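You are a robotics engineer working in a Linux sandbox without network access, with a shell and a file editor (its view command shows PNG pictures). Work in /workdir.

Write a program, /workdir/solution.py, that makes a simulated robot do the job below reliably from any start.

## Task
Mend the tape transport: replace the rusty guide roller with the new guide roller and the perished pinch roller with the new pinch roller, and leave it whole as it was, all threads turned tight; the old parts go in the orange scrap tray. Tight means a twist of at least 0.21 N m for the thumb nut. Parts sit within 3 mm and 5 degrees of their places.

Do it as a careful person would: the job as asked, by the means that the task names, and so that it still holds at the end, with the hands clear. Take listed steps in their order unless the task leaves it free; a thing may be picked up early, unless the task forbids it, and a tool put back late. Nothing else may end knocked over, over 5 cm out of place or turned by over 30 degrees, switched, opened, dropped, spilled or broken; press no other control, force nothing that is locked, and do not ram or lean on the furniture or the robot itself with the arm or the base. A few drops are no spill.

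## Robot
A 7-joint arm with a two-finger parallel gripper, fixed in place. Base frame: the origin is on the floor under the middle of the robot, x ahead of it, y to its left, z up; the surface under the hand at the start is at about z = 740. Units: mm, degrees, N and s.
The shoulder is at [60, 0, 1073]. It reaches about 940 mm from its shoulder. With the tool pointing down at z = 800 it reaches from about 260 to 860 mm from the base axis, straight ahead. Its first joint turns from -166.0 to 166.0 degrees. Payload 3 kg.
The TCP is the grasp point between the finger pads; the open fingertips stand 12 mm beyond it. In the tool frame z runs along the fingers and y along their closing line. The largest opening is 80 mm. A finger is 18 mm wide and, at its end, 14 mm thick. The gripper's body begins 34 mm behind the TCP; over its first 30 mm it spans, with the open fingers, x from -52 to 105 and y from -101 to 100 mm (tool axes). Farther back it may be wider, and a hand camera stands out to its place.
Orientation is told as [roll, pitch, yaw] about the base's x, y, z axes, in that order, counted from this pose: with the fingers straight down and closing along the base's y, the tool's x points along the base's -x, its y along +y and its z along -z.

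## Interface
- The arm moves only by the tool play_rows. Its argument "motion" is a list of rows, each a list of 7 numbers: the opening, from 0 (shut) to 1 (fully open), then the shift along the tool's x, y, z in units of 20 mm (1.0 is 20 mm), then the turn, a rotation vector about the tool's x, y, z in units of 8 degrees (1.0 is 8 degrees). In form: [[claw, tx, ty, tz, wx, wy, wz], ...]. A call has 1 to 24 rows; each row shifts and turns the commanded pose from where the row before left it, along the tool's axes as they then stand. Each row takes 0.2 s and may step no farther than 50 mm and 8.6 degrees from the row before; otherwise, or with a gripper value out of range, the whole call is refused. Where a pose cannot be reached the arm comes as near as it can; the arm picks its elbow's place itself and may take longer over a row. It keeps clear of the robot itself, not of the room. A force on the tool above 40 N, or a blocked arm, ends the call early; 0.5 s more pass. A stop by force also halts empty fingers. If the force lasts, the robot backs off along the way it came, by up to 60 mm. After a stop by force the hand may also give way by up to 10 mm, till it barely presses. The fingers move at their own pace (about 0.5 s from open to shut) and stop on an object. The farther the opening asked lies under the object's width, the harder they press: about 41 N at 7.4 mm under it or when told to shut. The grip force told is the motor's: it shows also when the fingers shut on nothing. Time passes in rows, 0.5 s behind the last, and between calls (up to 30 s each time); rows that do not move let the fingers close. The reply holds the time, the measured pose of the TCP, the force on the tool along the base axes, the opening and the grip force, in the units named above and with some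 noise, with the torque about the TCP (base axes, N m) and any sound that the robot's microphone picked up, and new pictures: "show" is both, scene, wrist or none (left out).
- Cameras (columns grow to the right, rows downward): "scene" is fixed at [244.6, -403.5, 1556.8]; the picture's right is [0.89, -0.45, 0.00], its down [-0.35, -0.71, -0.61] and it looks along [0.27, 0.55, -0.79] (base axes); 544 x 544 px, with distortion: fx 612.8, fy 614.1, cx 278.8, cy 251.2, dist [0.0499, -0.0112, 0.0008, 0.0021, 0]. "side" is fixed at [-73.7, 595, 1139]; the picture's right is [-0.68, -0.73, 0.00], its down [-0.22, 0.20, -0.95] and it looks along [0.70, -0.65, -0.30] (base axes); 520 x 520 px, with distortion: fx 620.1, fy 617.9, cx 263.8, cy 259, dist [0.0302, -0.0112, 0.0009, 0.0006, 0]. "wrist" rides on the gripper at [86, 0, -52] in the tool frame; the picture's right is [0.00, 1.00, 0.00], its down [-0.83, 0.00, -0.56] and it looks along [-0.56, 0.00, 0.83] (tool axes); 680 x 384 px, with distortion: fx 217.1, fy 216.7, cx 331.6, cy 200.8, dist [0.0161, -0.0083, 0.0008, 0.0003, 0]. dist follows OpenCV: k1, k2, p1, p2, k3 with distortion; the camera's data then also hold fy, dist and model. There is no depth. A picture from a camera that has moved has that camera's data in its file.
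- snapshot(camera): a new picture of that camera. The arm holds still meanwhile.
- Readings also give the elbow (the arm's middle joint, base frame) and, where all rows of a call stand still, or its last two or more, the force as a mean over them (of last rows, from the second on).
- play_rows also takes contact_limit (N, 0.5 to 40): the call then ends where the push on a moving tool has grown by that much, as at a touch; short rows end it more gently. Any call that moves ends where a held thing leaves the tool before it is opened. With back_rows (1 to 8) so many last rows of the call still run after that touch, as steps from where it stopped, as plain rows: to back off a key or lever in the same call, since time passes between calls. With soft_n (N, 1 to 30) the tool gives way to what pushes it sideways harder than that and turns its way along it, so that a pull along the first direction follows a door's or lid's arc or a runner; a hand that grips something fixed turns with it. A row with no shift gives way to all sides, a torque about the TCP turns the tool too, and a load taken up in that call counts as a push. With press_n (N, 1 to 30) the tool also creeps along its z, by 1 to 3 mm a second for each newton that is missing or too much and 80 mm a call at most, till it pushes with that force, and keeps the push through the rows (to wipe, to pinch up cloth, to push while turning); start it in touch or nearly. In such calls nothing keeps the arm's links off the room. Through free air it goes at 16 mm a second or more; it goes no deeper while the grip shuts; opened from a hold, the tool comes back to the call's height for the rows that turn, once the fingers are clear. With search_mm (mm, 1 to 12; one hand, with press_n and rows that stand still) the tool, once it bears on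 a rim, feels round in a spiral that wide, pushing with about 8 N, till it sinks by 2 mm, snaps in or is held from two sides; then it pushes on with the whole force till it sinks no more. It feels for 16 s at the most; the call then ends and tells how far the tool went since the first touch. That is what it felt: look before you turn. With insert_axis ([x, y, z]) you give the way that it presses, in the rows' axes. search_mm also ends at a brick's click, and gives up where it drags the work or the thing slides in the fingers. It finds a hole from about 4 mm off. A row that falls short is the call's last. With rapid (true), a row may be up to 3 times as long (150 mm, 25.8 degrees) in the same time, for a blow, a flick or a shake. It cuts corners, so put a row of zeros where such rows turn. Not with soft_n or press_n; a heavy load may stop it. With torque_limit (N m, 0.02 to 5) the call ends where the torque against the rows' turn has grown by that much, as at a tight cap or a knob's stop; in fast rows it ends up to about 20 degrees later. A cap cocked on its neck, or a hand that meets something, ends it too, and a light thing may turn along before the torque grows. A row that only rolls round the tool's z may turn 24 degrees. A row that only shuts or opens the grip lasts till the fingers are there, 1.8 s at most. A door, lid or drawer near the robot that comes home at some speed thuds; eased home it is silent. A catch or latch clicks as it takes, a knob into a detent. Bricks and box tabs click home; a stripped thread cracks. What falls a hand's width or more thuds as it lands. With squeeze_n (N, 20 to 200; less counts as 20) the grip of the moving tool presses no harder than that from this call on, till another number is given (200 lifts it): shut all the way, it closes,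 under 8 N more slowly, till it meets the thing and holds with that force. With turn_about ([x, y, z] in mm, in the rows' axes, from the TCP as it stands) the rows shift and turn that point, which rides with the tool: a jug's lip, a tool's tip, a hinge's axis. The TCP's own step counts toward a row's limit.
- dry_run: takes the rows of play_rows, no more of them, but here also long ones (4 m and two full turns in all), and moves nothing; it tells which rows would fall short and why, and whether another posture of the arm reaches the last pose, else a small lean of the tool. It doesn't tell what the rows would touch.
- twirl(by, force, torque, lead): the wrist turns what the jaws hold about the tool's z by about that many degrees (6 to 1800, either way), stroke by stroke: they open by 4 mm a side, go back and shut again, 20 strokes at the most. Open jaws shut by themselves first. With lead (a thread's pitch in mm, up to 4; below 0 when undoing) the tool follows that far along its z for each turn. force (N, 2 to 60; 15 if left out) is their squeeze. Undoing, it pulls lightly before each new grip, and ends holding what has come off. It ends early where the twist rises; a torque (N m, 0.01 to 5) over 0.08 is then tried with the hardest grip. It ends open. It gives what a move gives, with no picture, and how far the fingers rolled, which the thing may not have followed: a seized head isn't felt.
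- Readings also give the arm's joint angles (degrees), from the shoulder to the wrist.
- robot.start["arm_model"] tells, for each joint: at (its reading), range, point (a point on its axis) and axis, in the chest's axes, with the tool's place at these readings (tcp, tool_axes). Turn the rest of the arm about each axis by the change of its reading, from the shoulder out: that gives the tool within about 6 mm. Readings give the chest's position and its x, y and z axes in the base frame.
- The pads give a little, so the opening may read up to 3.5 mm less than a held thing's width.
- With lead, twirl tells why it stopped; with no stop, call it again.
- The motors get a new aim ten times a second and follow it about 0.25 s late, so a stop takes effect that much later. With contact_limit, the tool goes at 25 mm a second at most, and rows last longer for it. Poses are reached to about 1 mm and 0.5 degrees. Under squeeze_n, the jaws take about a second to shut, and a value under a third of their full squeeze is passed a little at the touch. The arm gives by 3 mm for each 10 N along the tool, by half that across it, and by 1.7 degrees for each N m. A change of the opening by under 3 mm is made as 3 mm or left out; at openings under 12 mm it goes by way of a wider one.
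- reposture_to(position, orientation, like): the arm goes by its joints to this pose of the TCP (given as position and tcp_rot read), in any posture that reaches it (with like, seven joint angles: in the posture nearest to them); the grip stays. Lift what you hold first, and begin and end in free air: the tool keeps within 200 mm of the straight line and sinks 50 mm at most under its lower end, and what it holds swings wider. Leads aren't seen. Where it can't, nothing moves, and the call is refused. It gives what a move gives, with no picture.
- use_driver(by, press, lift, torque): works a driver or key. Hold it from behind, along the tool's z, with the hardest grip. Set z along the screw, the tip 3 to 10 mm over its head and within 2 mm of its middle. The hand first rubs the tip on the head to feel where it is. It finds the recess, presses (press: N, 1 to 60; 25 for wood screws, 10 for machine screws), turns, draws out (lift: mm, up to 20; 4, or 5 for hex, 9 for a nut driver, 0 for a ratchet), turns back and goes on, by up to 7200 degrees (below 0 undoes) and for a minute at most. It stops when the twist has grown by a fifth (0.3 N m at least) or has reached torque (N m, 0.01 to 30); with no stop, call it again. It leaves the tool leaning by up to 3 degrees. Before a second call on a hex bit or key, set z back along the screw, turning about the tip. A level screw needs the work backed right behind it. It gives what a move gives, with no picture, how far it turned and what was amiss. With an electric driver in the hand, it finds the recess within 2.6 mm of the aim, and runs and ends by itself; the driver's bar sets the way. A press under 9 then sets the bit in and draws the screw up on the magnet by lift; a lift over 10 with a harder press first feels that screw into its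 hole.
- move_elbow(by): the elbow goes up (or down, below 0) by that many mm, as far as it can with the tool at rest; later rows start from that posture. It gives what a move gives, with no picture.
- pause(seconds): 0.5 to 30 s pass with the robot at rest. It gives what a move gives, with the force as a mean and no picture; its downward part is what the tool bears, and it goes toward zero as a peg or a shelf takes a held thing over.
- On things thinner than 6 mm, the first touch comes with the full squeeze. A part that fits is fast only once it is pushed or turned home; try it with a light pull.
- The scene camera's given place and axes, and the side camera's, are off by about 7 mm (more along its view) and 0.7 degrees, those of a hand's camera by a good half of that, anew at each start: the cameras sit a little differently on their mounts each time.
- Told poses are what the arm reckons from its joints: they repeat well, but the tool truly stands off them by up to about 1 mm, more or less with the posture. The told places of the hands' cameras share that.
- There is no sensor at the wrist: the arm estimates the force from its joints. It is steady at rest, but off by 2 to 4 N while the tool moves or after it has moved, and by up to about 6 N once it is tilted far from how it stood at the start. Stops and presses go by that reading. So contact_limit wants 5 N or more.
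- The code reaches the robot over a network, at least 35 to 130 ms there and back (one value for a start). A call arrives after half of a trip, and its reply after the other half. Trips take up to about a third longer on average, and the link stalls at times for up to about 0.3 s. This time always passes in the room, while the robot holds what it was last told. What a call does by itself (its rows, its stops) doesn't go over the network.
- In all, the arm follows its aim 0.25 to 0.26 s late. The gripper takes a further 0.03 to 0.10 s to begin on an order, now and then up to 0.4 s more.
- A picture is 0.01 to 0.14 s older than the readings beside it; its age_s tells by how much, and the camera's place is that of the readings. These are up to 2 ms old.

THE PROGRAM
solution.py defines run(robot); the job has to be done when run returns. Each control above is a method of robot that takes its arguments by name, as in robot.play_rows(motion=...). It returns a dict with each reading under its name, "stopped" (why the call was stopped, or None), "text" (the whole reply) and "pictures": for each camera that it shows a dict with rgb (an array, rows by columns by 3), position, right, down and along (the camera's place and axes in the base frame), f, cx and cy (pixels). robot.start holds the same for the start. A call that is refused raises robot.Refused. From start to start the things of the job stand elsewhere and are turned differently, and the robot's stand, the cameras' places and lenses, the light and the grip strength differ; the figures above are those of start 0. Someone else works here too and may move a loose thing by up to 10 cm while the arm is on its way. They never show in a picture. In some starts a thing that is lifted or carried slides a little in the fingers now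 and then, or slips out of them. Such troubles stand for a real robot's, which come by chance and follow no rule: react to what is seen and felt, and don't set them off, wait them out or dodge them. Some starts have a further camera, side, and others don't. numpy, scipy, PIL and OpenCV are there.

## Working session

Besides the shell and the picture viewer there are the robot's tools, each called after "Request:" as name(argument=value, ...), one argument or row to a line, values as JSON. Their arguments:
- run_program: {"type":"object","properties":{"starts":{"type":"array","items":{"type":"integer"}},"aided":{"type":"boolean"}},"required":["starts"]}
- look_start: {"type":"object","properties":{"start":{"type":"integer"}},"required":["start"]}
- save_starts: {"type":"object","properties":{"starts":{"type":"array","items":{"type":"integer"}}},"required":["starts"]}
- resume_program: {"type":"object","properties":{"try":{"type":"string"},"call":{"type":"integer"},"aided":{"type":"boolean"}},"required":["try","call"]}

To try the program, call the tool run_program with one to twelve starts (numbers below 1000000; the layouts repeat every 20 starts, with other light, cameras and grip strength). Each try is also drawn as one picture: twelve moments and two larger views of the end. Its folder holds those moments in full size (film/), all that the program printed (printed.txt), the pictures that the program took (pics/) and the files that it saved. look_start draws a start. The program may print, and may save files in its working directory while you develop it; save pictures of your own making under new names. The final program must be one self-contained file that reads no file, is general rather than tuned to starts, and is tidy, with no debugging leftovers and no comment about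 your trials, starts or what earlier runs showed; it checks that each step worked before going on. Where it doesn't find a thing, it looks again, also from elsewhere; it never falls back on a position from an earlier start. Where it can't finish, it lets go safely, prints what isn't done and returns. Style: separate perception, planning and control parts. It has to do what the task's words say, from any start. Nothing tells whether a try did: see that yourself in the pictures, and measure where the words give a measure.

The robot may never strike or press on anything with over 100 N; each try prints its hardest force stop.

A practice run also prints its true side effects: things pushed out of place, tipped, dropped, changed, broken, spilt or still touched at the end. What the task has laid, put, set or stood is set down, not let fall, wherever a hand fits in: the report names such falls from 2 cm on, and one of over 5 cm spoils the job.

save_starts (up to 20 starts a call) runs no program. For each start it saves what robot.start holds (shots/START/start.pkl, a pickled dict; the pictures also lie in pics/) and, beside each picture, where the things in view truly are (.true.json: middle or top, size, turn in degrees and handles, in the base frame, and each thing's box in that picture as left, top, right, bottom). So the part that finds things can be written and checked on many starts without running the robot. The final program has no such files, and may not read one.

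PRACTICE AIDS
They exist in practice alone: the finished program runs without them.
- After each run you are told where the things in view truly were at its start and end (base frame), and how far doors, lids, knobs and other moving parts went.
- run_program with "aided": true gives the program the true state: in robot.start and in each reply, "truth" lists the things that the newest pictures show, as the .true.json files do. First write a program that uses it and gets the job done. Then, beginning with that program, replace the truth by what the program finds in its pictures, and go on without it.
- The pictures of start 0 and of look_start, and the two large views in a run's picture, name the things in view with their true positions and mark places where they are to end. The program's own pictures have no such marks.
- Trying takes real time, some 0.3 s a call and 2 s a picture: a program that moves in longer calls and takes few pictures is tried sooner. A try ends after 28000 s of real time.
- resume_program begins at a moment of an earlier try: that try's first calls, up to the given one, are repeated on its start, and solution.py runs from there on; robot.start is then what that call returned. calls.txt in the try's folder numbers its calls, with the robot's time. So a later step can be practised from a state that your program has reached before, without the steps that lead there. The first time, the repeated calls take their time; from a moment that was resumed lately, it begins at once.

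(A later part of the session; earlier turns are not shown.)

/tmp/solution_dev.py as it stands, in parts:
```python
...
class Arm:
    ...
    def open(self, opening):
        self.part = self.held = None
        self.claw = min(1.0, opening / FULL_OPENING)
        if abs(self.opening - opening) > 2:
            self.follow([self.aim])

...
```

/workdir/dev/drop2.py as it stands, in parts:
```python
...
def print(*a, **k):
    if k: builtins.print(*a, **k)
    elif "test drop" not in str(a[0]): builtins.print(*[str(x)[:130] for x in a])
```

```bash
cd /workdir; cat src/60_plan.py src/70_arm.py
```

```text
# ======================================================================================
# Planning
# ======================================================================================

YAW_WINDOW = (-100.0, 190.0)    # the hand's yaws, counted from its bearing, that the wrist takes freely
NEAREST, FARTHEST = 330.0, 800.0
TRAVEL_GAP = 14.0               # how far the hand and its load pass from other things
TRAVEL_HEIGHT = 34.0            # and how far above the table
FINGER_PLAY = 10.0              # how much wider than a part the fingers open
MOST_SKEW = 9.0                 # a part that sits more askew in the fingers is taken afresh
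STROKE_START, STROKE = -80.0, 240.0     # the yaw from which the nut is undone, and by how much at a time
STROKE_LEAD = PITCH * STROKE / 360
LONGEST_DRAG = 24.0             # farther than this a roller on its rim would roll out from under the fingers
ATTEMPTS = 10


class Obstacles:
    """The things of a scene, other than the one that is handled, as a cloud of points."""

    def __init__(self, scene, handled=None):
        self.table, self.blocked = scene.table, scene.blocked
        self.points = np.concatenate([place(pose, shape.hull) for shape, pose in scene.poses.items()
                                      if shape is not handled])

    def gap(self, shape, pose, most=20.0):
        """The distance from a shape to the nearest thing, the table apart."""
        local = place(inverse(pose), self.points)
        low, high = shape.bounds
        near = local[((local > low - most) & (local < high + most)).all(1)]
        return float(shape.distance(near).min(initial=most))

    def crowding(self, tool, opening):
        """A cost for how tightly the hand is hemmed in, or was stopped before; infinite where it doesn't fit."""
        stopped = sum(max(1 - flat_distance(tool[:3, 3], other[:3, 3]) / 45, 0)
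                      * (40 + 25 * (tool[:3, 1] @ other[:3, 1]) ** 2 + 10 * (tool[:3, 1] @ other[:3, 1]))
                      for other in self.blocked)
        if hand_shape(opening).underside(tool) > self.table + 0.9:
            for margin, cost in ((9, 0.0), (6, 8.0), (4, 25.0), (2, 70.0)):
                if self.gap(hand_shape(opening, margin), tool, 2.0) > 0.7:
                    return cost + stopped
        return np.inf

    def lowest_clear(self, tool, loads, height):
        """The least height, from the given one up, at which the tool's loads may travel."""
        def raised_to(z):
            return [(shape, raised(tool, z - tool[2, 3]) @ offset) for shape, offset in loads]

        lowest = min(shape.underside(pose) for shape, pose in raised_to(height))
        height += max(0.0, self.table + TRAVEL_HEIGHT - lowest)
        while min(self.gap(shape, pose) for shape, pose in raised_to(height)) < TRAVEL_GAP:
            height += 4.0
        return height


def wound_yaw(tool):
    """The tool's yaw, counted the way that the wrist is wound."""
    middle = bearing(tool[:3, 3]) + np.mean(YAW_WINDOW)
    return middle + wrap(yaw_of(tool) - middle)


def yaw_cost(tool, present):
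    """A cost for the wrist's turn to a pose; infinite outside its window."""
    yaw = wound_yaw(tool)
    within = YAW_WINDOW[0] <= yaw - bearing(tool[:3, 3]) <= YAW_WINDOW[1]
    return 0.04 * abs(yaw - wound_yaw(present)) if within else np.inf


def cheapest(options, extra_cost, usable):
    """The best of some (cost, tool pose) options that is usable, with an extra cost added to each."""
    waiting = sorted((option for option in options if np.isfinite(option[0])), key=lambda option: -option[0])
    priced = []
    while waiting or priced:
        if priced and (not waiting or priced[-1][0] <= waiting[-1][0]):
            tool = priced.pop()[1]
            if usable(tool):
                return tool
        else:
            cost, tool = waiting.pop()
            cost += extra_cost(tool)
            if np.isfinite(cost):
                priced = sorted(priced + [(cost, tool)], key=lambda option: -option[0])
    return None


def sweep(start, goal, step):
    """Poses from start to goal, both included, that wind the wrist the way that it can go."""
    def numbers(tool):
        lean = turn_vector(about_z(-yaw_of(tool)) @ tool[:3, :3] @ TOOL_DOWN)
        return np.r_[tool[:3, 3], lean, wound_yaw(tool)]

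    first, last = numbers(start), numbers(goal)
    change = last - first
    count = int(np.ceil(max(np.linalg.norm(change[:3]) / step, np.linalg.norm(change[3:]) / 15, 1)))
    return [frame(row[:3], about_z(row[6]) @ turn(row[3:6]) @ TOOL_DOWN) for row in np.linspace(first, last, count + 1)]


def plan_route(start, goal, loads, obstacles):
    """Corners of a way from start to goal: straight up, over whatever is between, and straight down."""
    poses = sweep(start, goal, 20.0)
    clear = [obstacles.lowest_clear(pose, loads, pose[2, 3]) for pose in poses]
    lifts = [height - pose[2, 3] for pose, height in zip(poses, clear)]
    needs = [height if lift > 0 else -np.inf for height, lift in zip(clear, lifts)]
    route = [raised(pose, max(clear[k], *needs[max(k - 1, 0):k + 2]) - pose[2, 3]) for k, pose in enumerate(poses)]
    return route + [goal]


def viewpoint(point, height, yaw):
    """A tool pose above a point, drawn into the arm's reach; the yaw is counted from its bearing."""
    reach = np.clip(np.hypot(*point[:2]), NEAREST + 30, FARTHEST - 40 - 0.3 * height)
    return tool_pose(reach * heading(bearing(point)) + (point[2] + height) * UP, bearing(point) + yaw)


def looking_yaws(present):
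    """The hand's present yaw, counted from its bearing, and one that looks from another side."""
    yaw = float(np.clip(wound_yaw(present) - bearing(present[:3, 3]), *YAW_WINDOW))
    return yaw, yaw + (90 if yaw < np.mean(YAW_WINDOW) else -90)


def sweep_poses(start):
    """High poses from which the whole table can be searched."""
    height = max(start[2, 3], TABLE + 330)
    return [tool_pose(450 * heading(way) + height * UP, way) for way in (bearing(start[:3, 3]), 0, 45, 80, -45, -80)]


def search_poses(point, scene):
    """(middle, tool pose) pairs for a search that starts over a point and widens to the whole workplace."""
    point = np.array([*point[:2], scene.table])
    around = [place(scene.plate, [x, y, -PLATE_HEIGHT]) for x in (-330, -110, 110, 330) for y in (-120, 70)]
    around.sort(key=lambda middle: flat_distance(middle, point))
    stops = [(point, yaw) for yaw in (0, 90, 175, -90)] + [(middle, yaw) for yaw in (0, 120) for middle in around]
    return [(middle, viewpoint(middle, 150, yaw)) for middle, yaw in stops]


def opening_for(part):
    return part.width + FINGER_PLAY


def grasp_options(part, pose, present, pitches):
    """Tool poses that would take a part, with a cost for how badly it would then sit in the fingers."""
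    if part.round:
        axis = pose[:3, 2] if tilt_of(pose) > 5 else UP
        top = axis * np.sign(axis[2] + 1e-9)
        yaws = list(range(0, 360, 10)) + [bearing(axis), bearing(axis) + 180]
        points = [(0.0, pose[:3, 3] + part.grip_height * top)]
    else:
        axis = max((side * pose[:3, k] for k in (1, 2) for side in (-1, 1)), key=lambda one: one[2])
        axis = axis if angle_between(axis, UP) > 2.5 else UP
        yaws = [bearing(pose[:3, 0]), bearing(pose[:3, 0]) + 180]
        points = [(1.5 * abs(x), pose[:3, 3] + part.grip_height * axis + x * pose[:3, 0]) for x in range(-48, 49, 8)]
    for yaw in yaws:
        ahead, across, up = about_z(-yaw) @ axis
        roll, lean = abs(np.degrees(np.arcsin(across))), np.degrees(np.arctan2(ahead, up))
        if roll > (26 if part.round else 50):
            continue
        for pitch in {*pitches} | {np.clip(lean, -35, 35) * share for share in (1 / 3, 2 / 3, 1)}:
            skew = wrap(2 * (pitch - lean)) / 2 if part.reversible else wrap(pitch - lean)
            unrightable = min(abs(wrap(skew + turns - 22)) for turns in ((0, 180) if part.reversible else (0,))) - 30
            cost = (6 * roll + 0.5 * abs(pitch) + min(2 * abs(skew), 30) + 40 * (abs(skew) > MOST_SKEW - 2)
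                    + 2 * max(unrightable, 0))
            for offside, point in points:
                for lift in (0, 1, 2, 4, 6):
                    tool = tool_pose(point + lift * UP, yaw, pitch)
                    yield cost + offside + lift * 100 / part.height + yaw_cost(tool, present), tool


def plan_grasp(part, scene, present, usable):
    """A tool pose and an opening for taking a part; in a tight spot the hand slants more and opens less."""
    obstacles, pose = Obstacles(scene, part.shape), scene.poses[part.shape]
    on_edge = not part.round and abs(tilt_of(pose) - 90) < 15
    snug = (part.height + 2 if on_edge else part.width) + 4
    for opening, pitches in ((opening_for(part), (0, -8, -14)), (snug, range(-21, 43, 7))):
        grasp = cheapest(grasp_options(part, pose, present, pitches), partial(obstacles.crowding, opening=opening), usable)
        if grasp is not None:
            break
    return grasp, opening


def press_options(part, pose, scene, present):
    """Tool poses that have the shut fingertips on top of a part, with a cost for pressing aslant or off its middle."""
    top = np.array([*pose[:2, 3], place(pose, part.shape.hull)[:, 2].max()])
    for x in (0,) if part.round else (0, -24, 24, -46, 46):
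        for pitch, offside in ((0, 0), (0, -6), (0, 6), (-14, -9), (14, 9), (28, 9), (28, 3)):
            for yaw in bearing(scene.plate[:3, 0]) + np.arange(0, 360, 30):
                tool = tool_pose(top + x * heading(bearing(pose[:3, 0])), yaw, pitch) @ frame([offside, 0, -FINGERTIP])
                yield abs(x) + abs(pitch) + abs(offside) + yaw_cost(tool, present), tool


def ways_out(part, scene, table, obstacles, present):
    """Level shifts, the shortest first, that a part could be dragged by so that the hand would fit round it."""
    pose = scene.poses[part.shape]
    options = sorted(grasp_options(part, pose, present, (0,)), key=lambda option: option[0])[:60]

    def is_free(moved):
        middle = moved[:3, 3]
        return (scene.supports_near(middle, -3) == scene.supports_near(pose[:3, 3], -3)
                and (table.room([middle])[0] > 15 or scene.supports_near(middle, 40))
                and obstacles.gap(part.shape, raised(moved, 4.0), 2.0) > -1.5)

    ways = [heading(way) for way in bearing(pose[:3, 0]) + np.arange(0, 360, 15)]
    for length in range(6, 121, 6):
        ways = [way for way in ways if is_free(shifted(pose, length * way))]
        for way in ways if length % 12 == 0 else ():
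            if any(obstacles.crowding(shifted(tool, length * way), opening_for(part)) < 75 for _, tool in options):
                yield length * way


def plan_dragging(part, scene, table, present, usable):
    """For a part that the hand doesn't fit round: where to press on it, and a step toward more room."""
    obstacles = Obstacles(scene, part.shape)
    presses = [(cost + obstacles.crowding(tool, 0), tool)
               for cost, tool in press_options(part, scene.poses[part.shape], scene, present)]
    for way in ways_out(part, scene, table, obstacles, present):
        step = unit(way) * min(np.linalg.norm(way) + 4, LONGEST_DRAG)
        press = cheapest(presses, lambda tool: max(obstacles.crowding(shifted(tool, share * step), 0)
                                                   for share in (0.5, 1)), usable)
        if press is not None:
            return press, step
    return None, None


def skew_of(part, held):
    """By how much a held part's bore is off the tool's axis."""
    return angle_between(upright(part, held, -UP)[:3, 2], -UP)


def straightened(part, held):
    """A held part's pose without a skew too small to measure well; the mouth of its bore stays put."""
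    held = upright(part, held, -UP)
    if skew_of(part, held) > (2.0 if part.round else 0.8):
        return held
    mouth = frame([0, 0, -part.height / 2])
    return frame((held @ mouth)[:3, 3], turn_onto(held[:3, 2], -UP) @ held[:3, :3]) @ inverse(mouth)


def seating_pose(part, held, scene, yaw):
    """The tool pose, at about that yaw, that has the held part on its seat."""
    back = inverse(straightened(part, held))
    spin = wrap(yaw - yaw_of(scene.seat(part) @ back))
    return scene.seat(part) @ frame(rotation=about_z(spin if part.round else 180 * round(spin / 180))) @ back


def plan_seating(part, held, scene, present, usable, yaws):
    obstacles = Obstacles(scene, part.shape)
    tools = [seating_pose(part, held, scene, yaw) for yaw in yaws]
    return cheapest([(yaw_cost(tool, present), tool) for tool in tools],
                    lambda tool: obstacles.crowding(tool, opening_for(part)), usable)


def righting_lean(part, held):
    """The tool's lean, at yaw 0, in which a held part is best let go so as to come to rest upright."""
    def cost(lean):
        tool = frame(rotation=turn(lean) @ TOOL_DOWN)
        tilt = tilt_of(upright(part, tool @ held))
        drop = part.shape.underside(tool @ held) - hand_shape(opening_for(part), 2).underside(tool) + 1
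        return 3 * max(tilt - 25, 0) + 0.2 * tilt + 0.1 * np.abs(lean).sum() + max(drop, 0) + 1e3 * (drop > 17)

    leans = [(0, pitch, 0) for pitch in range(-18, 70, 3)] + [(roll, 0, 0) for roll in range(-42, 43, 6)]
    return turn(min(leans, key=cost))


def standing_pose(part, held, rotation, spot):
    """The tool pose that has the held part over a spot, as low as the part and the hand allow."""
    tool = frame(spot - rotation @ held[:3, 3], rotation)
    lowest = min(part.shape.underside(tool @ held), hand_shape(opening_for(part)).underside(tool) - 1.0)
    return raised(tool, spot[2] - lowest)


def plan_standing(part, held, lean, spots, scene, present, usable, spot_cost):
    """Where to stand a held part, among some (cost, spot) options."""
    obstacles = Obstacles(scene, part.shape)
    options = []
    for yaw in bearing(scene.plate[:3, 0]) + np.arange(0, 360, 15):
        tool = standing_pose(part, held, about_z(yaw) @ lean @ TOOL_DOWN, np.zeros(3))
        options += [(cost + yaw_cost(shifted(tool, spot), present), shifted(tool, spot)) for cost, spot in spots]

    def extra_cost(tool):
        pose = tool @ held
        cost = spot_cost(pose)
        if not np.isfinite(cost) or obstacles.gap(part.shape, raised(pose, 7.0), 8.0) < 4:
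            return np.inf
        return cost + obstacles.crowding(tool, opening_for(part))

    return cheapest(options, extra_cost, usable)


def plan_setting_aside(part, held, scene, table, present, usable):
    """Stand a part on bare table, away from the table's edges and from other things."""
    spots = [(0.15 * flat_distance(spot, present[:3, 3]), spot) for spot in table.spots(25 + part.width / 2)
             if NEAREST + 10 < np.hypot(*spot[:2]) < FARTHEST - 80]
    spots = sorted(spots, key=lambda option: option[0])[:250]

    others = np.array([pose[:3, 3] for pose in scene.poses.values()])

    def spot_cost(pose):
        room = table.room(place(pose, part.shape.hull[::5])).min()
        nearest = part.shape.distance(place(inverse(pose), others)).min()
        return 1.5 * max(45 - room, 0) + max(55 - nearest, 0) if room >= 20 else np.inf

    return plan_standing(part, held, righting_lean(part, held), spots, scene, present, usable, spot_cost)


def plan_scrapping(part, held, scene, present, usable):
    """Stand a roller toward one end of the tray, which leaves room for the other."""
    spots = [(2 * max(30 - abs(x), 0) + 0.3 * abs(y), place(scene.poses[TRAY], [x, y, TRAY_FLOOR]))
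             for x in range(-36, 37, 6) for y in range(-24, 25, 8)]
    others = [scene.poses[old.shape][:3, 3] for old in (OLD_GUIDE, OLD_PINCH)
              if old is not part and scene.is_scrapped(old)]

    def spot_cost(pose):
        return sum(2 * max(55 - flat_distance(pose[:3, 3], other), 0) for other in others)

    return plan_standing(part, held, np.eye(3), spots, scene, present, usable, spot_cost)


# ======================================================================================
# Control
# ======================================================================================

SQUEEZE = 40.0      # on the nut the pads slip at this grip before the thread is harmed
TOUCH = 8.0         # the push that counts as a touch


class Mishap(Exception):
    """A step didn't go as planned, and may be tried again."""


class Dropped(Mishap):
    """The part that was held is no longer in the fingers."""


class Stuck(Exception):
    """The job can't be finished."""


def row_between(start, goal, claw):
    step = inverse(start) @ goal
    return [round(float(value), 6) for value in (claw, *(step[:3, 3] / 20), *(turn_vector(step[:3, :3]) / 8))]


class Arm:
    """Moves the tool through poses, and keeps track of its commanded pose and of what it holds."""

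    def __init__(self, robot):
        self.robot, self.reply = robot, robot.start
        self.aim = self.pose
        self.claw = min(1.0, self.opening / FULL_OPENING)
        self.part = None        # the part in the fingers
        self.gripped = None     # its pose in the tool's frame when it was taken
        self.held = None        # and as last seen

    @property
    def pose(self):
        rotation = Rotation.from_euler("xyz", self.reply["tcp_rot"], degrees=True).as_matrix()
        return frame(self.reply["position"], rotation @ TOOL_DOWN)

    @property
    def opening(self):
        return self.reply["grip_width"]

    def follow(self, poses, **limits):
        """Play a row to each pose; return whether the end was reached without a stop."""
        for first in range(0, len(poses), 24):
            chunk = [self.aim] + poses[first:first + 24]
            rows = [row_between(a, b, self.claw) for a, b in zip(chunk, chunk[1:])]
            self.reply = self.robot.play_rows(motion=rows, squeeze_n=SQUEEZE, **limits)
            reason = self.reply["stopped"] or ""
            stopped = reason or np.linalg.norm(self.pose[:3, 3] - chunk[-1][:3, 3]) > 8
            self.aim = self.pose if stopped else chunk[-1]
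            if self.part is not None and (self.opening < 3 or "left the tool" in reason):
                raise Dropped(f"the {self.part.name} left the fingers")
            if stopped:
                return False
        return True

    def pass_through(self, corners, step):
        """Move freely through some poses, with a halt wherever the way bends sharply."""
        poses, last, way = [], self.aim, np.zeros(3)
        for corner in corners:
            shift = corner[:3, 3] - last[:3, 3]
            if np.linalg.norm(shift) > 4:
                if way.any() and angle_between(way, shift) > 50:
                    poses.append(last)
                way = shift
            poses += straight(last, corner, step)
            last = corner
        if not self.follow(poses):
            raise Mishap("the arm was stopped on its way")

    def shift(self, step):
        self.pass_through([shifted(self.aim, step)], 15.0)

    def feel(self, height, step=4.0, touch=TOUCH):
        """Move straight up or down by a height, or until a touch; return whether nothing was touched."""
        return self.follow(straight(self.aim, raised(self.aim, height), step), contact_limit=touch)

    def feel_round(self):
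        """Press down lightly, feeling round for the hole while the load bears on a rim."""
        self.follow([self.aim] * 2, press_n=TOUCH, search_mm=2.5)
        self.aim = self.pose

    def rub(self, step):
        """From a touch on something, move sideways while pressing down on it lightly."""
        pressed = raised(self.aim, -2.0)
        self.follow([pressed] + straight(pressed, shifted(pressed, step), 3.0), contact_limit=2 * TOUCH)

    def home_in(self, goal, actual):
        """Take out most of the error between where the tool was seen to be and its goal."""
        self.aim = nudged(self.aim, 0.75 * difference(actual, self.aim))
        self.pass_through([goal], 10.0)

    def settle(self, goal):
        """Make up for it if the arm has stopped short of a pose."""
        for _ in range(2):
            error = difference(self.pose, goal)
            if np.linalg.norm(error[:3]) < 1.0 and np.linalg.norm(error[3:]) < 0.7:
                break
            self.home_in(goal, self.pose)

    def roll(self, angle, lift, **limits):
        """Turn about the tool's own axis by a yaw, rising by lift on the way."""
        count = int(np.ceil(abs(angle) / 23.5))
        poses = [self.aim @ frame([0, 0, -lift * share], about_z(-angle * share))
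                 for share in np.arange(1, count + 1) / count]
        return self.follow(poses, **limits)

    def twist_on(self):
        """Turn a small step the way that tightens a thread under the hand; return the torque that is read then."""
        self.follow([self.aim @ frame(rotation=about_z(5.0))] * 2)
        return self.reply["torque"][2]

    def open(self, opening):
        self.part = self.held = None
        self.claw = min(1.0, opening / FULL_OPENING)
        if abs(self.opening - opening) > 2:
            self.follow([self.aim])

    def shut(self):
        self.claw = 0.0
        self.follow([self.aim])

    def hold(self, part, held):
        self.part, self.gripped, self.held = part, held, held

    def reaches(self, goal):
        """Whether the arm can go to a pose from where it is."""
        if tilt_of(goal) > 178 and NEAREST < np.hypot(*goal[:2, 3]) < FARTHEST - 40:
            return True
        above = [raised(pose, 50.0) for pose in sweep(self.aim, goal, 60.0)]
        poses = [self.aim] + above[::1 + len(above) // 20] + [above[-1], goal]
        reply = self.robot.dry_run(motion=[row_between(a, b, self.claw) for a, b in zip(poses, poses[1:])])
        return "short" not in reply["text"]
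```

```bash
cd /workdir; cat src/50_scene.py src/30_models.py src/40_view.py
```

```text
class Scene:
    """Where the things on the table are believed to be."""

    def __init__(self, plate):
        self.table = plate[2, 3] - PLATE_HEIGHT
        self.poses = {PLATE: plate, LEAFLET: plate}
        self.lost = {}          # for parts whose place is in doubt: where they were last known to be
        self.blocked = []       # tool poses that the hand couldn't get to in the present step
        self.tightened = False  # whether the nut was felt to be tight since it was put back
        for part in (OLD_GUIDE, OLD_PINCH, BRIDGE, NUT):
            self.poses[part.shape] = self.seat(part)

    @property
    def plate(self):
        return self.poses[PLATE]

    def seat(self, part):
        return self.plate @ part.seat

    def move(self, shape, pose):
        """Note a thing's new pose; parts on the plate or in the tray go along with these."""
        if shape in (PLATE, TRAY) and shape in self.poses:
            step = pose @ inverse(self.poses[shape])
            for part in PARTS:
                if self.is_over(part, shape):
                    self.poses[part.shape] = step @ self.poses[part.shape]
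        self.poses[shape] = pose

    def lose(self, part):
        self.lost.setdefault(part, self.poses.pop(part.shape)[:3, 3])

    def is_over(self, part, shape, margin=0.0):
        """Whether the part's middle lies within the thing's outline, widened by a margin."""
        if part.shape not in self.poses or shape not in self.poses:
            return False
        middle = place(inverse(self.poses[shape]), self.poses[part.shape][:3, 3])
        return bool((np.abs(middle[:2]) < shape.bounds[1][:2] + margin).all())

    def floors(self, point, reach):
        """The heights of the level faces within reach of a point."""
        heights = {PLATE: PLATE_HEIGHT, BOARD: BOARD_HEIGHT, TRAY: TRAY_FLOOR}
        return [self.table] + [self.table + heights[shape] for shape in self.supports_near(point, reach)]

    def supports_near(self, point, reach):
        return [shape for shape in SUPPORTS if shape in self.poses
                and (np.abs(place(inverse(self.poses[shape]), point)[:2]) < shape.bounds[1][:2] + reach).all()]

    def off_seat(self, part):
        """How far a part is from its seat: sideways, upward and by turn."""
        pose = upright(part, inverse(self.seat(part)) @ self.poses[part.shape])
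        spin = 0.0 if part.round else abs(wrap(2 * bearing(pose[:3, 0]))) / 2
        return float(np.hypot(*pose[:2, 3])), float(pose[2, 3]), max(tilt_of(pose), spin)

    def is_on_pin(self, part):
        sideways, upward, turned = self.off_seat(part)
        return sideways < 3.5 and turned < 10 and part.seat[2, 3] + upward - part.height / 2 < part.pin_top + 1

    def is_seated(self, part):
        sideways, upward, turned = self.off_seat(part)
        return sideways < 2.5 and abs(upward) < 2.2 and turned < 5

    def is_tight(self, part):
        return self.tightened and self.is_seated(part)

    def is_scrapped(self, part):
        return self.is_over(part, TRAY, -12.0) and self.poses[part.shape][2, 3] < self.table + 36

    def leaves_room(self, part):
        """Whether a part lies in the tray, and so far to one side that another fits in."""
        if not self.is_scrapped(part):
            return False
        x, y = np.abs(place(inverse(self.poses[TRAY]), self.poses[part.shape][:3, 3])[:2])
        return x + 0.5 * y > 20

    def is_set_aside(self, part):
        return not self.is_over(part, PLATE, 12.0)


# A material is a range of brightness, of red against green and of blue against green.
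RED = ((2.8, 5.6), (0.68, 3.0), (-0.45, 0.35))
ORANGE = ((2.8, 5.6), (0.42, 1.6), (-1.9, -0.4))
BRASS = ((3.1, 5.6), (0.02, 0.47), (-1.4, -0.48))
WOOD = ((3.9, 5.6), (0.06, 0.40), (-0.65, -0.22))
BLACK = ((0.0, 4.25), (-0.13, 0.15), (-0.24, 0.15))
BROWN = ((3.1, 4.8), (0.08, 0.38), (-0.45, -0.10))
RUST = ((2.8, 4.8), (0.36, 0.74), (-0.65, -0.14))
STEEL = ((3.9, 5.7), (-0.10, 0.17), (-0.24, 0.12))

# The plate's frame lies in the middle of its top; y points from the rollers to the heads.
PLATE_HEIGHT, BOARD_HEIGHT, TRAY_FLOOR = 22.0, 9.0, 4.0
GUIDE_PIN, POST, PINCH_PIN, CAPSTAN = (-46.0, -34.0), (0.0, -34.0), (46.0, -34.0), (58.3, -9.7)
PIN_TOP, STUD_TOP, PITCH = 46.0, 53.0, 1.0
LEDGES = (30.0, 36.0, 45.5)     # heights over the plate at which a fallen part may come to rest
NUT_RISE = 5.5      # how far above its seat the nut leaves its thread
TIGHT = 0.21        # the twist in N m from which it counts as tight
TABLE = 740.0


def plate_shape():
    block = Box([-75, 27.85, 0], [35, 61.05, 5.2], cue=DARKER)
    solids = [Box([-119, -74, -PLATE_HEIGHT], [119, 74, 0]), block]
    solids += [Box([x - 12, 31, 0], [x + 12, 57, 30]) for x in (-56, -20, 16)]
    solids += [Cylinder(8.5, 0, 37, at=POST), Cylinder(3, 37, STUD_TOP, at=POST),
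               Cylinder(3.5, 0, 37, at=CAPSTAN), Cylinder(7, 0, 4, at=CAPSTAN)]
    for pin in (GUIDE_PIN, PINCH_PIN):
        solids += [Cylinder(6, 0, 12, at=pin), Cylinder(3, 12, PIN_TOP, at=pin)]
    marks = rectangle(np.array([0, 0, 0.35]), 238.5, 148.4, ANY, spacing=4.0, corner=8.0)
    for x, y, length in ((-46, -66, 29.8), (46, -66, 29.8), (80.2, 44, 39.8)):
        marks += rectangle(np.array([x, y, 0.5]), length, 8.9, DARKER, spacing=2.0)
    return Shape("plate", solids, marks, [block])


def tray_shape():
    walls = [Box([-65, y, 0], [65, y + 4, 30], ORANGE) for y in (-55, 51)]
    walls += [Box([x, -55, 0], [x + 4, 55, 30], ORANGE) for x in (-65, 61)]
    return Shape("scrap tray", walls + [Box([-65, -55, 0], [65, 55, TRAY_FLOOR], ORANGE)],
                 outlined=[Box([-65, -55, 0], [65, 55, 30], cue=REDDER)])


def board_shape():
    """The board's outline doesn't tell which way round it lies, so pegs are allowed for both ways."""
    wood = Box([-65, -50, 0], [65, 50, BOARD_HEIGHT], WOOD, YELLOWER)
    pegs = [Cylinder(3, BOARD_HEIGHT, 21, at=(side * x, side * 10)) for side in (-1, 1) for x in (-34, 30)]
    return Shape("roller board", [wood] + pegs, outlined=[wood])


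def bore(radius, half_height, x=0.0):
    return [hole(radius, np.array([x, 0, side * half_height]), side * UP) for side in (-1, 1)]


def guide_shape(name, flanges, waist):
    return Shape(name, [Cylinder(15.5, 9, 12, flanges), Cylinder(15.5, -12, -9, flanges),
                        Cylinder(12, -9, 9, waist, rims=False)], bore(3.2, 12))


def pinch_shape(name, material, cue):
    return Shape(name, [Cylinder(20, -10, 10, material, cue=cue),
                        Cylinder(9, -12, 12, BRASS, cue=YELLOWER)], bore(3.05, 12))


def nut_shape():
    return Shape("thumb nut", [Cylinder(13.8, -2.5, 7.5, BRASS), Cylinder(7, -7.5, -2.5, BRASS)], bore(3.05, 7.5))


def bridge_shape():
    return Shape("roller bridge", [Box([-56, -9, -4], [56, 9, 4], RED, REDDER)],
                 [mark for x in (-46, 0, 46) for mark in bore(3.5, 4, x)])


@dataclass(frozen=True, eq=False)
class Part:
    """A part of the transport. Its frame lies in its middle, with z along its bore."""
    shape: Shape
    material: tuple
    width: float
    height: float
    grip_height: float      # how far above its middle the TCP takes it
    seat: np.ndarray        # its place in the plate's frame
    pin_top: float          # the height over the plate of the pin that it goes on
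    round: bool = True
    reversible: bool = True

    @property
    def name(self):
        return self.shape.name


def upright(part, pose, up=UP):
    """The pose, named so that the part's z points upward if it looks the same either way up."""
    if part.reversible and pose[:3, 2] @ up < 0:
        return pose @ np.diag([1.0, -1.0, -1.0, 1.0])
    return pose


SUPPORTS = PLATE, TRAY, BOARD = plate_shape(), tray_shape(), board_shape()
LEAFLET = Shape("leaflet", [Box([-215, 180, -PLATE_HEIGHT], [215, 380, 250])])

NEW_GUIDE = Part(guide_shape("new guide roller", STEEL, None), STEEL, 31, 24, 8.0,
                 frame([*GUIDE_PIN, 24]), PIN_TOP)
NEW_PINCH = Part(pinch_shape("new pinch roller", BLACK, DARKER), BLACK, 40, 24, 4.0,
                 frame([*PINCH_PIN, 24]), PIN_TOP)
OLD_GUIDE = replace(NEW_GUIDE, shape=guide_shape("rusty guide roller", RUST, RUST), material=RUST)
OLD_PINCH = replace(NEW_PINCH, shape=pinch_shape("perished pinch roller", BROWN, ANY), material=BROWN)
BRIDGE = Part(bridge_shape(), RED, 18, 8, 9.2, frame([*POST, 41]), STUD_TOP, round=False)
NUT = Part(nut_shape(), BRASS, 28, 15, 8.5, frame([*POST, 52.5]), STUD_TOP, reversible=False)
PARTS = (NEW_GUIDE, NEW_PINCH, OLD_GUIDE, OLD_PINCH, BRIDGE, NUT)


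def assembly_shape():
    """The plate as it is found, with the rollers, the bridge and the nut on it."""
    x, y = POST
    bridge = Box([x - 56, y - 9, 37], [x + 56, y + 9, 45], RED, REDDER)
    nut = Cylinder(13.8, 50, 60, BRASS, POST, YELLOWER)
    rollers = [Cylinder(15.5, 12, 36, at=GUIDE_PIN), Cylinder(20, 14, 34, at=PINCH_PIN)]
    return Shape("tape transport", PLATE.solids + rollers + [bridge, nut], PLATE.outlines, [bridge, nut])


ASSEMBLY = assembly_shape()

# The hand, in the tool's frame.
FULL_OPENING, FINGERTIP = 80.0, 11.8
CAMERA_MOUNT = frame([86.3, 0, -51.4], turn_onto(UP, np.array([-0.562, 0, 0.8271])) @ about_z(90))


def finger_boxes(opening, margin):
    boxes = []
    for thickness, low, high in ((14, -8, FINGERTIP), (24, -40, -8)):
        near, far = opening / 2, opening / 2 + thickness + margin
        boxes += [Box([-9.5 - margin, a, low], [9.5 + margin, b, high]) for a, b in ((near, far), (-far, -near))]
    return boxes


def finger_shape(opening):
    return Shape("fingers", finger_boxes(opening, 0))


@lru_cache(maxsize=None)
def hand_shape(opening, margin=0):
    """The fingers, the gripper's body, its camera and the wrist, widened by a margin."""
    body = [([-52, -101, -110], [52, 101, -34]), ([0, -32, -110], [110, 32, -34]),
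            ([-65, -65, -260], [65, 65, -110])]
    return Shape("hand", finger_boxes(opening, margin)
                 + [Box(np.subtract(low, margin), np.add(high, margin)) for low, high in body])


# The room that the empty hand takes up, whatever its opening.
EMPTY_HAND = Shape("hand", hand_shape(FULL_OPENING).solids + [Box([-9.5, -40, -40], [9.5, 40, FINGERTIP])])


def pad_shape(opening):
    """The outlines of the dark finger pads, which tell where the hand's camera sits."""
    marks = []
    for side in (-1, 1):
        inner, outer = side * (opening / 2 + 1), side * (opening / 2 + 9.2)
        front, sideways = np.array([1.0, 0, 0]), np.array([0.0, side, 0])
        marks += [Mark(along([9.24, outer, -6], [9.24, outer, 8], 1), sideways, front, DARKER),
                  Mark(along([8, outer, -5.6], [-8, outer, -5.6], 1), sideways, -UP, DARKER),
                  Mark(along([9.24, inner, 8.8], [9.24, outer, 8.8], 1), UP, front, DARKER),
                  Mark(along([-9.8, inner, -5.6], [-9.8, outer - side, -5.6], 1), -front, -UP, DARKER)]
    return Shape("pads", [], marks)

# ======================================================================================
# Perception
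# ======================================================================================

# Colour weights that give each cue's contrast, indexed by the cue.
CUE_WEIGHTS = np.array([[0, 0, 0], [0, 0, 0], [-0.33, -0.34, -0.33], [0.8, -0.5, -0.3],
                        [0.45, 0.3, -0.75]], np.float32)
DIRECTIONS = 12


def sample(image, pixels):
    """Bilinear samples of an image at an array of pixels."""
    flat = np.asarray(pixels, np.float32).reshape(-1, 2)
    padded = np.concatenate([flat, np.zeros((1024 - len(flat) % 1024, 2), np.float32)])
    values = cv2.remap(image, padded.reshape(-1, 1024, 2), None, cv2.INTER_LINEAR,
                       borderMode=cv2.BORDER_REPLICATE)
    values = values.reshape(-1, *image.shape[2:])[:len(flat)]
    return values.reshape(*np.shape(pixels)[:-1], *image.shape[2:])


class View:
    """A picture with its camera."""

    def __init__(self, picture, correction=None):
        axes = np.array([picture["right"], picture["down"], picture["along"]], float).T
        self.told = frame(picture["position"], Rotation.from_matrix(axes).as_matrix())
        self.pose = self.told if correction is None else self.told @ correction
        self.focal = np.array([picture["f"], picture.get("fy", picture["f"])], float)
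        self.centre = np.array([picture["cx"], picture["cy"]], float)
        self.lens = np.array(picture.get("dist", np.zeros(5)), float)
        self.image = cv2.GaussianBlur(np.asarray(picture["rgb"], np.float32), (0, 0), 0.6)
        self.size = np.array(self.image.shape[1::-1])
        self.in_front = []      # (shape, pose, margin) of things that hide part of the picture

    @property
    def eye(self):
        return self.pose[:3, 3]

    def relative_to(self, origin):
        """The same view with everything told in another frame."""
        view, back = copy(self), inverse(origin)
        view.pose = back @ self.pose
        view.in_front = [(shape, back @ pose, margin) for shape, pose, margin in self.in_front]
        return view

    @property
    def tool(self):
        """For the hand's camera: where the tool stood."""
        return self.told @ inverse(CAMERA_MOUNT)

    def pixels(self, points):
        """Where points, given in the camera's own frame, show."""
        depth = np.maximum(points[..., 2], 1.0)
        x, y = points[..., 0] / depth, points[..., 1] / depth
        k1, k2, p1, p2, k3 = self.lens
        r2 = np.minimum(x * x + y * y, 4.0)
        radial = 1 + r2 * (k1 + r2 * (k2 + r2 * k3))
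        bent = np.stack([x * radial + 2 * p1 * x * y + p2 * (r2 + 2 * x * x),
                         y * radial + p1 * (r2 + 2 * y * y) + 2 * p2 * x * y], -1)
        return bent * self.focal + self.centre

    def project(self, points):
        return self.pixels(place(inverse(self.pose), points))

    def cast(self, pixels, height):
        """Where the lines of sight through pixels meet a level plane; NaN where they miss it."""
        flat = cv2.undistortPoints(((pixels - self.centre) / self.focal).reshape(-1, 1, 2),
                                   np.eye(3), self.lens).reshape(-1, 2)
        rays = np.column_stack([flat, np.ones(len(flat))]) @ self.pose[:3, :3].T
        fall = np.where(rays[:, 2] < -0.05, rays[:, 2], np.nan)
        return self.eye + rays * ((height - self.eye[2]) / fall)[:, None]

    def scale_at(self, point):
        """Pixels per mm at a point."""
        return self.focal[0] / max(place(inverse(self.pose), point)[2], 20.0)

    def shows(self, points, margin=2):
        """Whether points lie before the camera and within the picture."""
        local = place(inverse(self.pose), points)
        return (local[..., 2] > 20) & self.contains(self.pixels(local), margin)

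    def contains(self, pixels, margin=2):
        return ((pixels >= margin) & (pixels <= self.size - 1 - margin)).all(-1)

    def hides(self, points, owner=None):
        """Which points are behind a known thing other than the one they belong to."""
        hit = np.zeros(len(points), bool)
        for shape, pose, margin in self.in_front:
            if shape is not owner:
                back = inverse(pose)
                hit |= shape.blocks(place(back, points), place(back, self.eye), margin)
        return hit

    def visible_edges(self, shape, pose, screened=True):
        """The shape's edge samples in sight, with their pixels and pixel normals."""
        edges = shape.edges(place(inverse(pose), self.eye))
        index = np.flatnonzero(edges.facing)
        if screened:
            index = index[~self.hides(place(pose, edges.points[index]), shape)]
        edges = Edges(*(column[index] for column in edges))
        at, ahead, beside = self.project(place(pose, np.stack(
            [edges.points, edges.points + 0.2 * edges.tangents, edges.points + 0.2 * edges.outward])))
        normals = unit(ahead - at)[:, ::-1] * [1, -1]
        normals *= np.where(((beside - at) * normals).sum(1) < 0, -1, 1)[:, None]
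        keep = self.shows(place(pose, edges.points), 4 if screened else -40)
        return Edges(*(column[keep] for column in edges)), at[keep], normals[keep]

    def find_edges(self, at, normals, cues, reach):
        """Offset along each normal to the best nearby edge, and that edge's contrast."""
        steps = np.arange(-np.ceil(reach) - 1, np.ceil(reach) + 1.1, 0.5)
        line = at[:, None] + steps[None, :, None] * normals[:, None]
        sideways = (normals[:, ::-1] * [1, -1])[:, None]
        profile = sum(sample(self.image, line + k * sideways) for k in (-1, 0, 1)) / 3
        fall = profile[:, :-2] - profile[:, 2:]
        contrast = np.where((cues <= ANY)[:, None], np.linalg.norm(fall, axis=2) / np.sqrt(3),
                            (fall * CUE_WEIGHTS[cues][:, None]).sum(2))
        before, middle, after = contrast[:, :-2], contrast[:, 1:-1], contrast[:, 2:]
        offsets = steps[2:-2]
        merit = np.where((middle >= before) & (middle >= after), np.sqrt(np.maximum(middle, 0)), 0)
        merit = merit * np.exp(-0.5 * (offsets / (0.8 * reach)) ** 2)
        best = (np.arange(len(at)), merit.argmax(1))
        bend = np.minimum(before[best] - 2 * middle[best] + after[best], -1e-6)
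        fine = np.clip(0.25 * (before[best] - after[best]) / bend, -0.25, 0.25)
        return offsets[best[1]] + fine, np.where(merit[best] > 0, middle[best], 0)

    @cached_property
    def colours(self):
        """For each pixel: brightness, and red and blue against green, all as logarithms."""
        logs = np.log(self.image + 6.0)
        return np.dstack([logs.mean(2), logs[..., 0] - logs[..., 1], logs[..., 2] - logs[..., 1]])

    @cached_property
    def edge_maps(self):
        """For each of some directions, how clearly an edge runs across it close to each pixel."""
        across, down = (cv2.Sobel(self.image, cv2.CV_32F, *order, scale=0.25) for order in ((1, 0), (0, 1)))
        xx, xy, yy = ((a * b).mean(2) for a, b in ((across, across), (across, down), (down, down)))
        clear = (xx + yy) / (xx + yy + 80.0)
        direction = 0.5 * np.arctan2(2 * xy, xx - yy)
        maps = [clear * np.cos(direction - np.float32(np.pi * k / DIRECTIONS)) ** 8
                for k in range(DIRECTIONS)]
        return np.stack([cv2.GaussianBlur(cv2.dilate(one, None), (0, 0), 0.8) for one in maps])
```

```bash
cd /workdir; ls runs | tail -8; for r in runs/031_start*; do echo $r; grep -n "Trying\|Stopped\|mended" $r/printed.txt | head -14; done; cat dev/shim.py | head -120
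```

```text
029_start29
029_start31
030_start26
030_start31
031_start23
031_start27
031_start32
031_start36
runs/031_start23
1:Trying again: the arm was stopped on its way.
2:Trying again: the arm was stopped on its way.
3:Trying again: the arm was stopped on its way.
4:Trying again: the arm was stopped on its way.
5:Trying again: the arm was stopped on its way.
6:Trying again: the arm was stopped on its way.
7:Trying again: the arm was stopped on its way.
8:Trying again: the arm was stopped on its way.
9:Trying again: the arm was stopped on its way.
10:Stopped: the new guide roller couldn't be brought to its place. Not done: fit the new guide roller; scrap the perished pinch rolle
runs/031_start27
1:Stopped: the new guide roller wasn't found. Not done: fit the new guide roller; scrap the perished pinch roller; fit the new pinch
runs/031_start32
1:The tape transport is mended.
runs/031_start36
1:The tape transport is mended.


# ---------------- dev shim ----------------
import pickle as _pk, time as _time, traceback as _tb
_LOG = open("log.txt", "w"); _VIEWS = []; _STATE = {"truth": {}, "calls": 0, "t": 0.0}
_NAMES = {"new guide roller": "guide roller", "new pinch roller": "pinch roller", "plate": "tape transport plate", "scrap tray": "orange scrap tray"}
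np.set_printoptions(precision=1, suppress=True, linewidth=220)
def _log(*a):
    print(f"[{_STATE['calls']:3d} {_STATE['t']:5.0f}s cpu{_time.process_time():4.0f}]", *a, file=_LOG, flush=True)
class _Spy:
    def __init__(self, robot):
        self._r, self.start, self.Refused = robot, robot.start, robot.Refused
    def __getattr__(self, name):
        def call(**kw):
            r = getattr(self._r, name)(**kw)
            _STATE["calls"] += 1; _STATE["t"] = r.get("time_s", _STATE["t"])
            if name == "snapshot":
                _STATE["truth"] = {t["name"]: t for t in r.get("truth", [])}
                _STATE["pic"] = r["pictures"][kw["camera"]]
            elif name == "dry_run":
                _log("   dry", r["text"][:100].replace("\n", " "))
            else:
                extra = {k: v for k, v in r.items() if k not in ("time_s", "position", "tcp_rot", "ft_force", "torque", "grip_width", "grip_force", "stopped", "text", "pictures", "joint angles", "elbow", "chest position", "chest axes", "truth", "joints allow a turn about the tool's z of", "stops so far", "mean force") and not k.startswith("stopped in")}
                for _w in ("crack", "thud", "sound", "heard"):
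                    if _w in r["text"]: _log("   SOUND", r["text"][max(0, r["text"].index(_w) - 30):][:90].replace("\n", " ")); break
                _log("   ", name[:4], len(kw.get("motion", [])), *[k[:4] for k in kw if k not in ("motion", "squeeze_n")], np.array(r["position"]), np.array(r["tcp_rot"]), "F", np.array(r["ft_force"]), "Tz", r["torque"][2], "w", r["grip_width"], "STOP " + r["stopped"][:70] if r["stopped"] else "", str(extra)[:200] if extra else "")
            return r
        return call
def _err(name, pose):
    t = _STATE["truth"].get(_NAMES.get(name, name))
    if not t: return ""
    d = pose[:3, 3] - np.array(t.get("centre", t.get("top")))
    return f"err {d} true tilt {t.get('tilt')} yaw {t['yaw']}"
def _wrap(cls, name, before=None, after=None):
    f = getattr(cls, name)
    def g(self, *a, **k):
        if before: before(self, *a)
        r = f(self, *a, **k)
        if after: after(self, r, *a)
        return r
    setattr(cls, name, g)
def _nm(a): return [x.name if hasattr(x, "name") else x.words for x in a if hasattr(x, "name") or hasattr(x, "words")]
for _n in ("survey", "take_stock", "look_for_support", "look_for", "inspect", "aim_at", "pick_up", "set_down", "fit", "line_up", "unscrew", "screw_down", "tighten", "carry_out", "stand_clear"):
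    _wrap(Worker, _n, before=lambda self, *a, _n=_n: _log("==", _n, *_nm(a)))
_wrap(Worker, "recover", before=lambda self, m: _log("== RECOVER", m))
_wrap(Eyes, "believe", after=lambda self, r, shape, s, least: _log("  see", shape.name, "-" if s is None else f"{s.score:.2f} {s.pose[:3,3]} tilt {tilt_of(s.pose):.0f} yaw {bearing(s.pose[:3,0]):.1f} {_err(shape.name, s.pose)}", "" if r else "REJECTED"))
def _looked(self, r):
    _VIEWS.append(dict(call=_STATE["calls"], png=cv2.imencode(".png", np.asarray(_STATE["pic"]["rgb"], np.uint8))[1], pic={k: v for k, v in _STATE["pic"].items() if k != "rgb"}, correction=self.correction, poses={s.name: p for s, p in self.scene.poses.items()}, part=self.arm.part and self.arm.part.name, held=self.arm.held, opening=self.arm.opening, truth=_STATE["truth"]))
    _log("  look", len(_VIEWS) - 1)
_wrap(Eyes, "look", after=_looked)
_wrap(Worker, "rise_over_seat", after=lambda self, r, part: _log("  rise", part.name, round(r, 1)))
_wrap(Worker, "tighten", after=lambda self, r, rise: _log("  tightened", r, round(rise, 1)))
_find_held = find_held
def find_held(part, view, expected):
    s = _find_held(part, view, expected)
    _log("  held", part.name, f"{s.score:.2f}", s.pose[:3, 3], f"skew {skew_of(part, s.pose):.1f}", "moved", difference(s.pose, expected), _err(part.name, view.tool @ s.pose))
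    return s
_calibrate = calibrate
def calibrate(*a):
    c, s = _calibrate(*a); _log("  cal", f"{s.score:.2f}", difference(c, np.eye(4)), s.pose[:3, 3], _err("plate", s.pose)); return c, s
_run = run
def run(robot):
    try: _run(_Spy(robot))
    except Exception: _log(_tb.format_exc()); print(_tb.format_exc()[-900:])
    finally:
        _pk.dump(_VIEWS, open("views.pkl", "wb")); print("calls", _STATE["calls"], "time", _STATE["t"], "cpu", round(_time.process_time()))
_wrap(Worker, "drag", before=lambda self, part: _log("== DRAG", part.name))
```

```bash
cd /workdir; grep -n "RECOVER" runs/031_start23/log.txt | head -4; n=$(grep -n "RECOVER the arm" runs/031_start23/log.txt | head -1 | cut -d: -f1); sed -n "$((n-32)),$((n+10))p" runs/031_start23/log.txt | cut -c1-260
```

```text
98:[ 79   193s cpu  79] == RECOVER test drop of thumb nut
135:[100   224s cpu  84] == RECOVER test drop of roller bridge
204:[145   297s cpu  94] == RECOVER test drop of rusty guide roller
283:[191   370s cpu 102] == RECOVER test drop of new guide roller
[226   676s cpu 525]     play 17 [ 553.9 -162.7  889.9] [  0.1   0.3 -16.2] F [-0.2 -0.3 -0.4] Tz 0.04 w 79.8  
[227   676s cpu 525]   look 44
[227   676s cpu 526]   see plate 0.78 [483.2 -50.4 762.4] tilt 0 yaw -89.9 err [ -0.8  -0.4 -14.6] true tilt 0 yaw -90.0 
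[227   676s cpu 590]   see new guide roller 0.34 [ 533.6 -133.5  774. ] tilt 89 yaw 92.4 err [  58.6 -314.5    9. ] true tilt 90 yaw -130.0 
[227   676s cpu 590] == inspect new guide roller
[228   708s cpu 590]     play 6 [ 532.9 -133.1  838.5] [  0.1   0.2 -14.1] F [ 0.6 -0.3  0.5] Tz -0.02 w 79.8  
[229   708s cpu 590]   look 45
[229   708s cpu 590]   see plate 0.76 [483.3 -50.1 762.5] tilt 0 yaw -90.0 err [ -0.7  -0.1 -14.5] true tilt 0 yaw -90.0 
[229   708s cpu 590]   see new guide roller 0.19 [ 530.2 -128.6  771.6] tilt 64 yaw 89.0 err [  55.2 -309.6    6.6] true tilt 90 yaw -130.0 REJECTED
[230   712s cpu 590]     play 16 [ 533.4 -132.9  838.9] [ 0.   0.1 76.1] F [-0.6 -0.3  0.1] Tz 0.09 w 79.8  
[231   712s cpu 590]   look 46
[231   712s cpu 591]   see plate 0.75 [483.2 -51.7 761.8] tilt 0 yaw -89.9 err [ -0.8  -1.7 -15.2] true tilt 0 yaw -90.0 
[231   712s cpu 591]   see new guide roller 0.21 [ 537.3 -143.   771.7] tilt 87 yaw 93.3 err [  62.3 -324.     6.7] true tilt 90 yaw -130.0 REJECTED
[232   718s cpu 591]     play 20 [ 364.3 -162.8  890.9] [  0.2  -0.3 -24. ] F [ 0.1  0.  -0.2] Tz 0.05 w 79.8  
[233   718s cpu 591]   look 47
[233   718s cpu 645]   see new guide roller 0.32 [ 409.4 -299.4  759.2] tilt 49 yaw 78.8 err [ -65.6 -480.4   -5.8] true tilt 90 yaw -130.0 
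[233   718s cpu 645] == inspect new guide roller
[234   750s cpu 645]     play 10 [ 409.4 -299.5  824.2] [  0.1   0.2 -35.9] F [-0.3 -0.3  0.1] Tz 0.14 w 79.8  
[235   750s cpu 645]   look 48
[235   750s cpu 646]   see scrap tray 0.65 [ 470.2 -277.6  740.6] tilt 0 yaw 82.2 err [-0.8 -0.6 -3.4] true tilt None yaw -98.0 
[235   750s cpu 646]   see new guide roller 0.20 [ 410.7 -297.3  755.7] tilt 54 yaw 78.8 err [ -64.3 -478.3   -9.3] true tilt 90 yaw -130.0 REJECTED
[236   754s cpu 646]     play 14 [ 409.6 -299.1  824.1] [ 0.  -0.3 54. ] F [ 0.  -0.9 -0.2] Tz 0.01 w 79.8  
[237   754s cpu 646]   look 49
[237   754s cpu 646]   see scrap tray 0.61 [ 469.4 -277.9  740.8] tilt 0 yaw 82.1 err [-1.6 -0.9 -3.2] true tilt None yaw -98.0 
[237   754s cpu 646]   see new guide roller 0.18 [ 408.3 -294.9  755.9] tilt 66 yaw 79.2 err [ -66.7 -475.9   -9.1] true tilt 90 yaw -130.0 REJECTED
[238   760s cpu 646]     play 22 [ 555.4 -382.8  890. ] [  0.    0.2 -34.3] F [ 0.1 -1.3 -0.1] Tz -0.02 w 79.8  
[239   761s cpu 646]     play 1 [ 554.5 -383.1  890.8] [  0.1   0.2 -34.8] F [-0.2 -1.6 -0.1] Tz -0.05 w 79.8  
[240   761s cpu 646]   look 50
[240   761s cpu 647]   see scrap tray 0.92 [ 470.2 -277.5  740.8] tilt 0 yaw 82.2 err [-0.8 -0.5 -3.2] true tilt None yaw -98.0 
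[240   761s cpu 683]   see new guide roller 0.30 [ 661.3 -506.4  761.8] tilt 47 yaw 5.0 err [ 186.3 -687.4   -3.2] true tilt 90 yaw -130.0 
[240   761s cpu 683] == inspect new guide roller
[241   793s cpu 683]     play 7 [ 578.6 -429.8  844.8] [  0.2   0.  -36.7] F [ 0.5 -1.1 -0.8] Tz -0.17 w 79.8  {'out of reach, approached as far as the arm can': 'row 5 (row 5: joint 1 at its end (1 is at the shoulder); short by 9.0 mm and 0.0 degrees)'}
[241   793s cpu 683] == RECOVER the arm was stopped on its way
[241   793s cpu 683] == look_for new guide roller
[241   793s cpu 683] == inspect new guide roller
[242   794s cpu 683]     play 4 [ 578.8 -429.7  845.2] [  0.3  -0.1 -36.7] F [ 0.6 -1.4 -0.7] Tz -0.17 w 79.8  {'out of reach, approached as far as the arm can': 'row 2 (row 2: joint 1 at its end (1 is at the shoulder); short by 14.0 mm and 0.0 degrees)'}
[242   794s cpu 683] == RECOVER the arm was stopped on its way
[242   794s cpu 683] == look_for new guide roller
[242   794s cpu 683] == inspect new guide roller
[243   795s cpu 683]     play 4 [ 579.7 -428.8  844.1] [  0.3  -0.1 -36.7] F [ 0.2 -1.4 -0.6] Tz -0.09 w 79.8  {'out of reach, approached as far as the arm can': 'row 2 (row 2: joint 1 at its end (1 is at the shoulder); short by 14.0 mm and 1.0 degrees)'}
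[243   795s cpu 683] == RECOVER the arm was stopped on its way
[243   795s cpu 683] == look_for new guide roller
[243   795s cpu 683] == inspect new guide roller
```

```bash
cd /workdir; ls runs/031_start23; sed -n 236,244p runs/031_start23/calls.txt | cut -c1-300; grep -l "at its end" runs/*/log.txt | head -20; grep -h "out of reach" runs/0[2-3]*/log.txt | grep -v "joint 1 at" | cut -c1-250 | head
```

```text
calls.txt
film
film.png
log.txt
pics
printed.txt
solution.py
views.pkl
236 754.5 s play_rows
237 754.7 s snapshot
238 760.2 s play_rows
239 761.1 s play_rows
240 761.2 s snapshot
241 792.9 s play_rows
242 794.0 s play_rows
243 795.1 s play_rows
244 796.1 s play_rows
runs/018_start3/log.txt
runs/024_start123/log.txt
runs/029_start22/log.txt
runs/029_start29/log.txt
runs/029_start31/log.txt
runs/030_start31/log.txt
runs/031_start23/log.txt
[211   394s cpu  99]     play 1 [350.6 -51.6 816.2] [ -0.2   0.2 -20.2] F [-1.4  0.   1.7] Tz 0.17 w 80.0  {'out of reach, approached as far as the arm can': 'row 1 (row 1: joint 4 at its end (1 is at the shoulder); short by 4.0 mm and 0.0 degrees)'}
[517   928s cpu 281]     play 1 [515.9 267.7 827.2] [  0.    0.4 -62.1] F [ 0.8 -1.7 -0.3] Tz 0.01 w 80.0  {'out of reach, approached as far as the arm can': 'row 1 (row 1: joint 1, 7 at its end (1 is at the shoulder); short by 4.0 mm and 1.0 degrees
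```

```bash
cd /workdir; python - <<'E'
import pickle,glob
s=pickle.load(open('shots/3/start.pkl','rb'))
print(s.keys()); 
import pprint; pprint.pprint(s['arm_model'],width=200)
E
```

```text
dict_keys(['stopped', 'text', 'time_s', 'position', 'tcp_rot', 'ft_force', 'torque', 'grip_width', 'grip_force', 'joint angles', 'elbow', 'chest position', 'chest axes', 'pictures', 'arm_model'])
{'at': [8.9, -23.21, -46.97, 142.14, -20.36, 55.96, -23.98],
 'axis': [[0.0, 0.0, 1.0], [-0.1546, 0.988, 0.0], [-0.3894, -0.061, 0.919], [0.5582, 0.7781, 0.2881], [0.7571, -0.3356, -0.5606], [0.4052, 0.9142, 0.0], [-0.0009, 0.0004, -1.0]],
 'point': [[60.0, 0.0, 0.0], [60.0, 0.0, 0.0], [-63.1, -19.3, 290.4], [-2.6, -70.8, 312.6], [316.1, -243.5, 161.4], [316.1, -243.5, 161.4], [396.5, -279.1, 54.3]],
 'range': [[-164.0, 164.0], [-99.0, 99.0], [-164.0, 164.0], [6.0, 174.0], [-164.0, 164.0], [-33.0, 179.0], [-209.0, 119.0]],
 'slides': [False, False, False, False, False, False, False],
 'tcp': [396.4, -279.1, -45.7],
 'tool_axes': [[-1.0, -0.0013, 0.0009], [-0.0013, 1.0, 0.0004], [-0.0009, 0.0004, -1.0]]}
```

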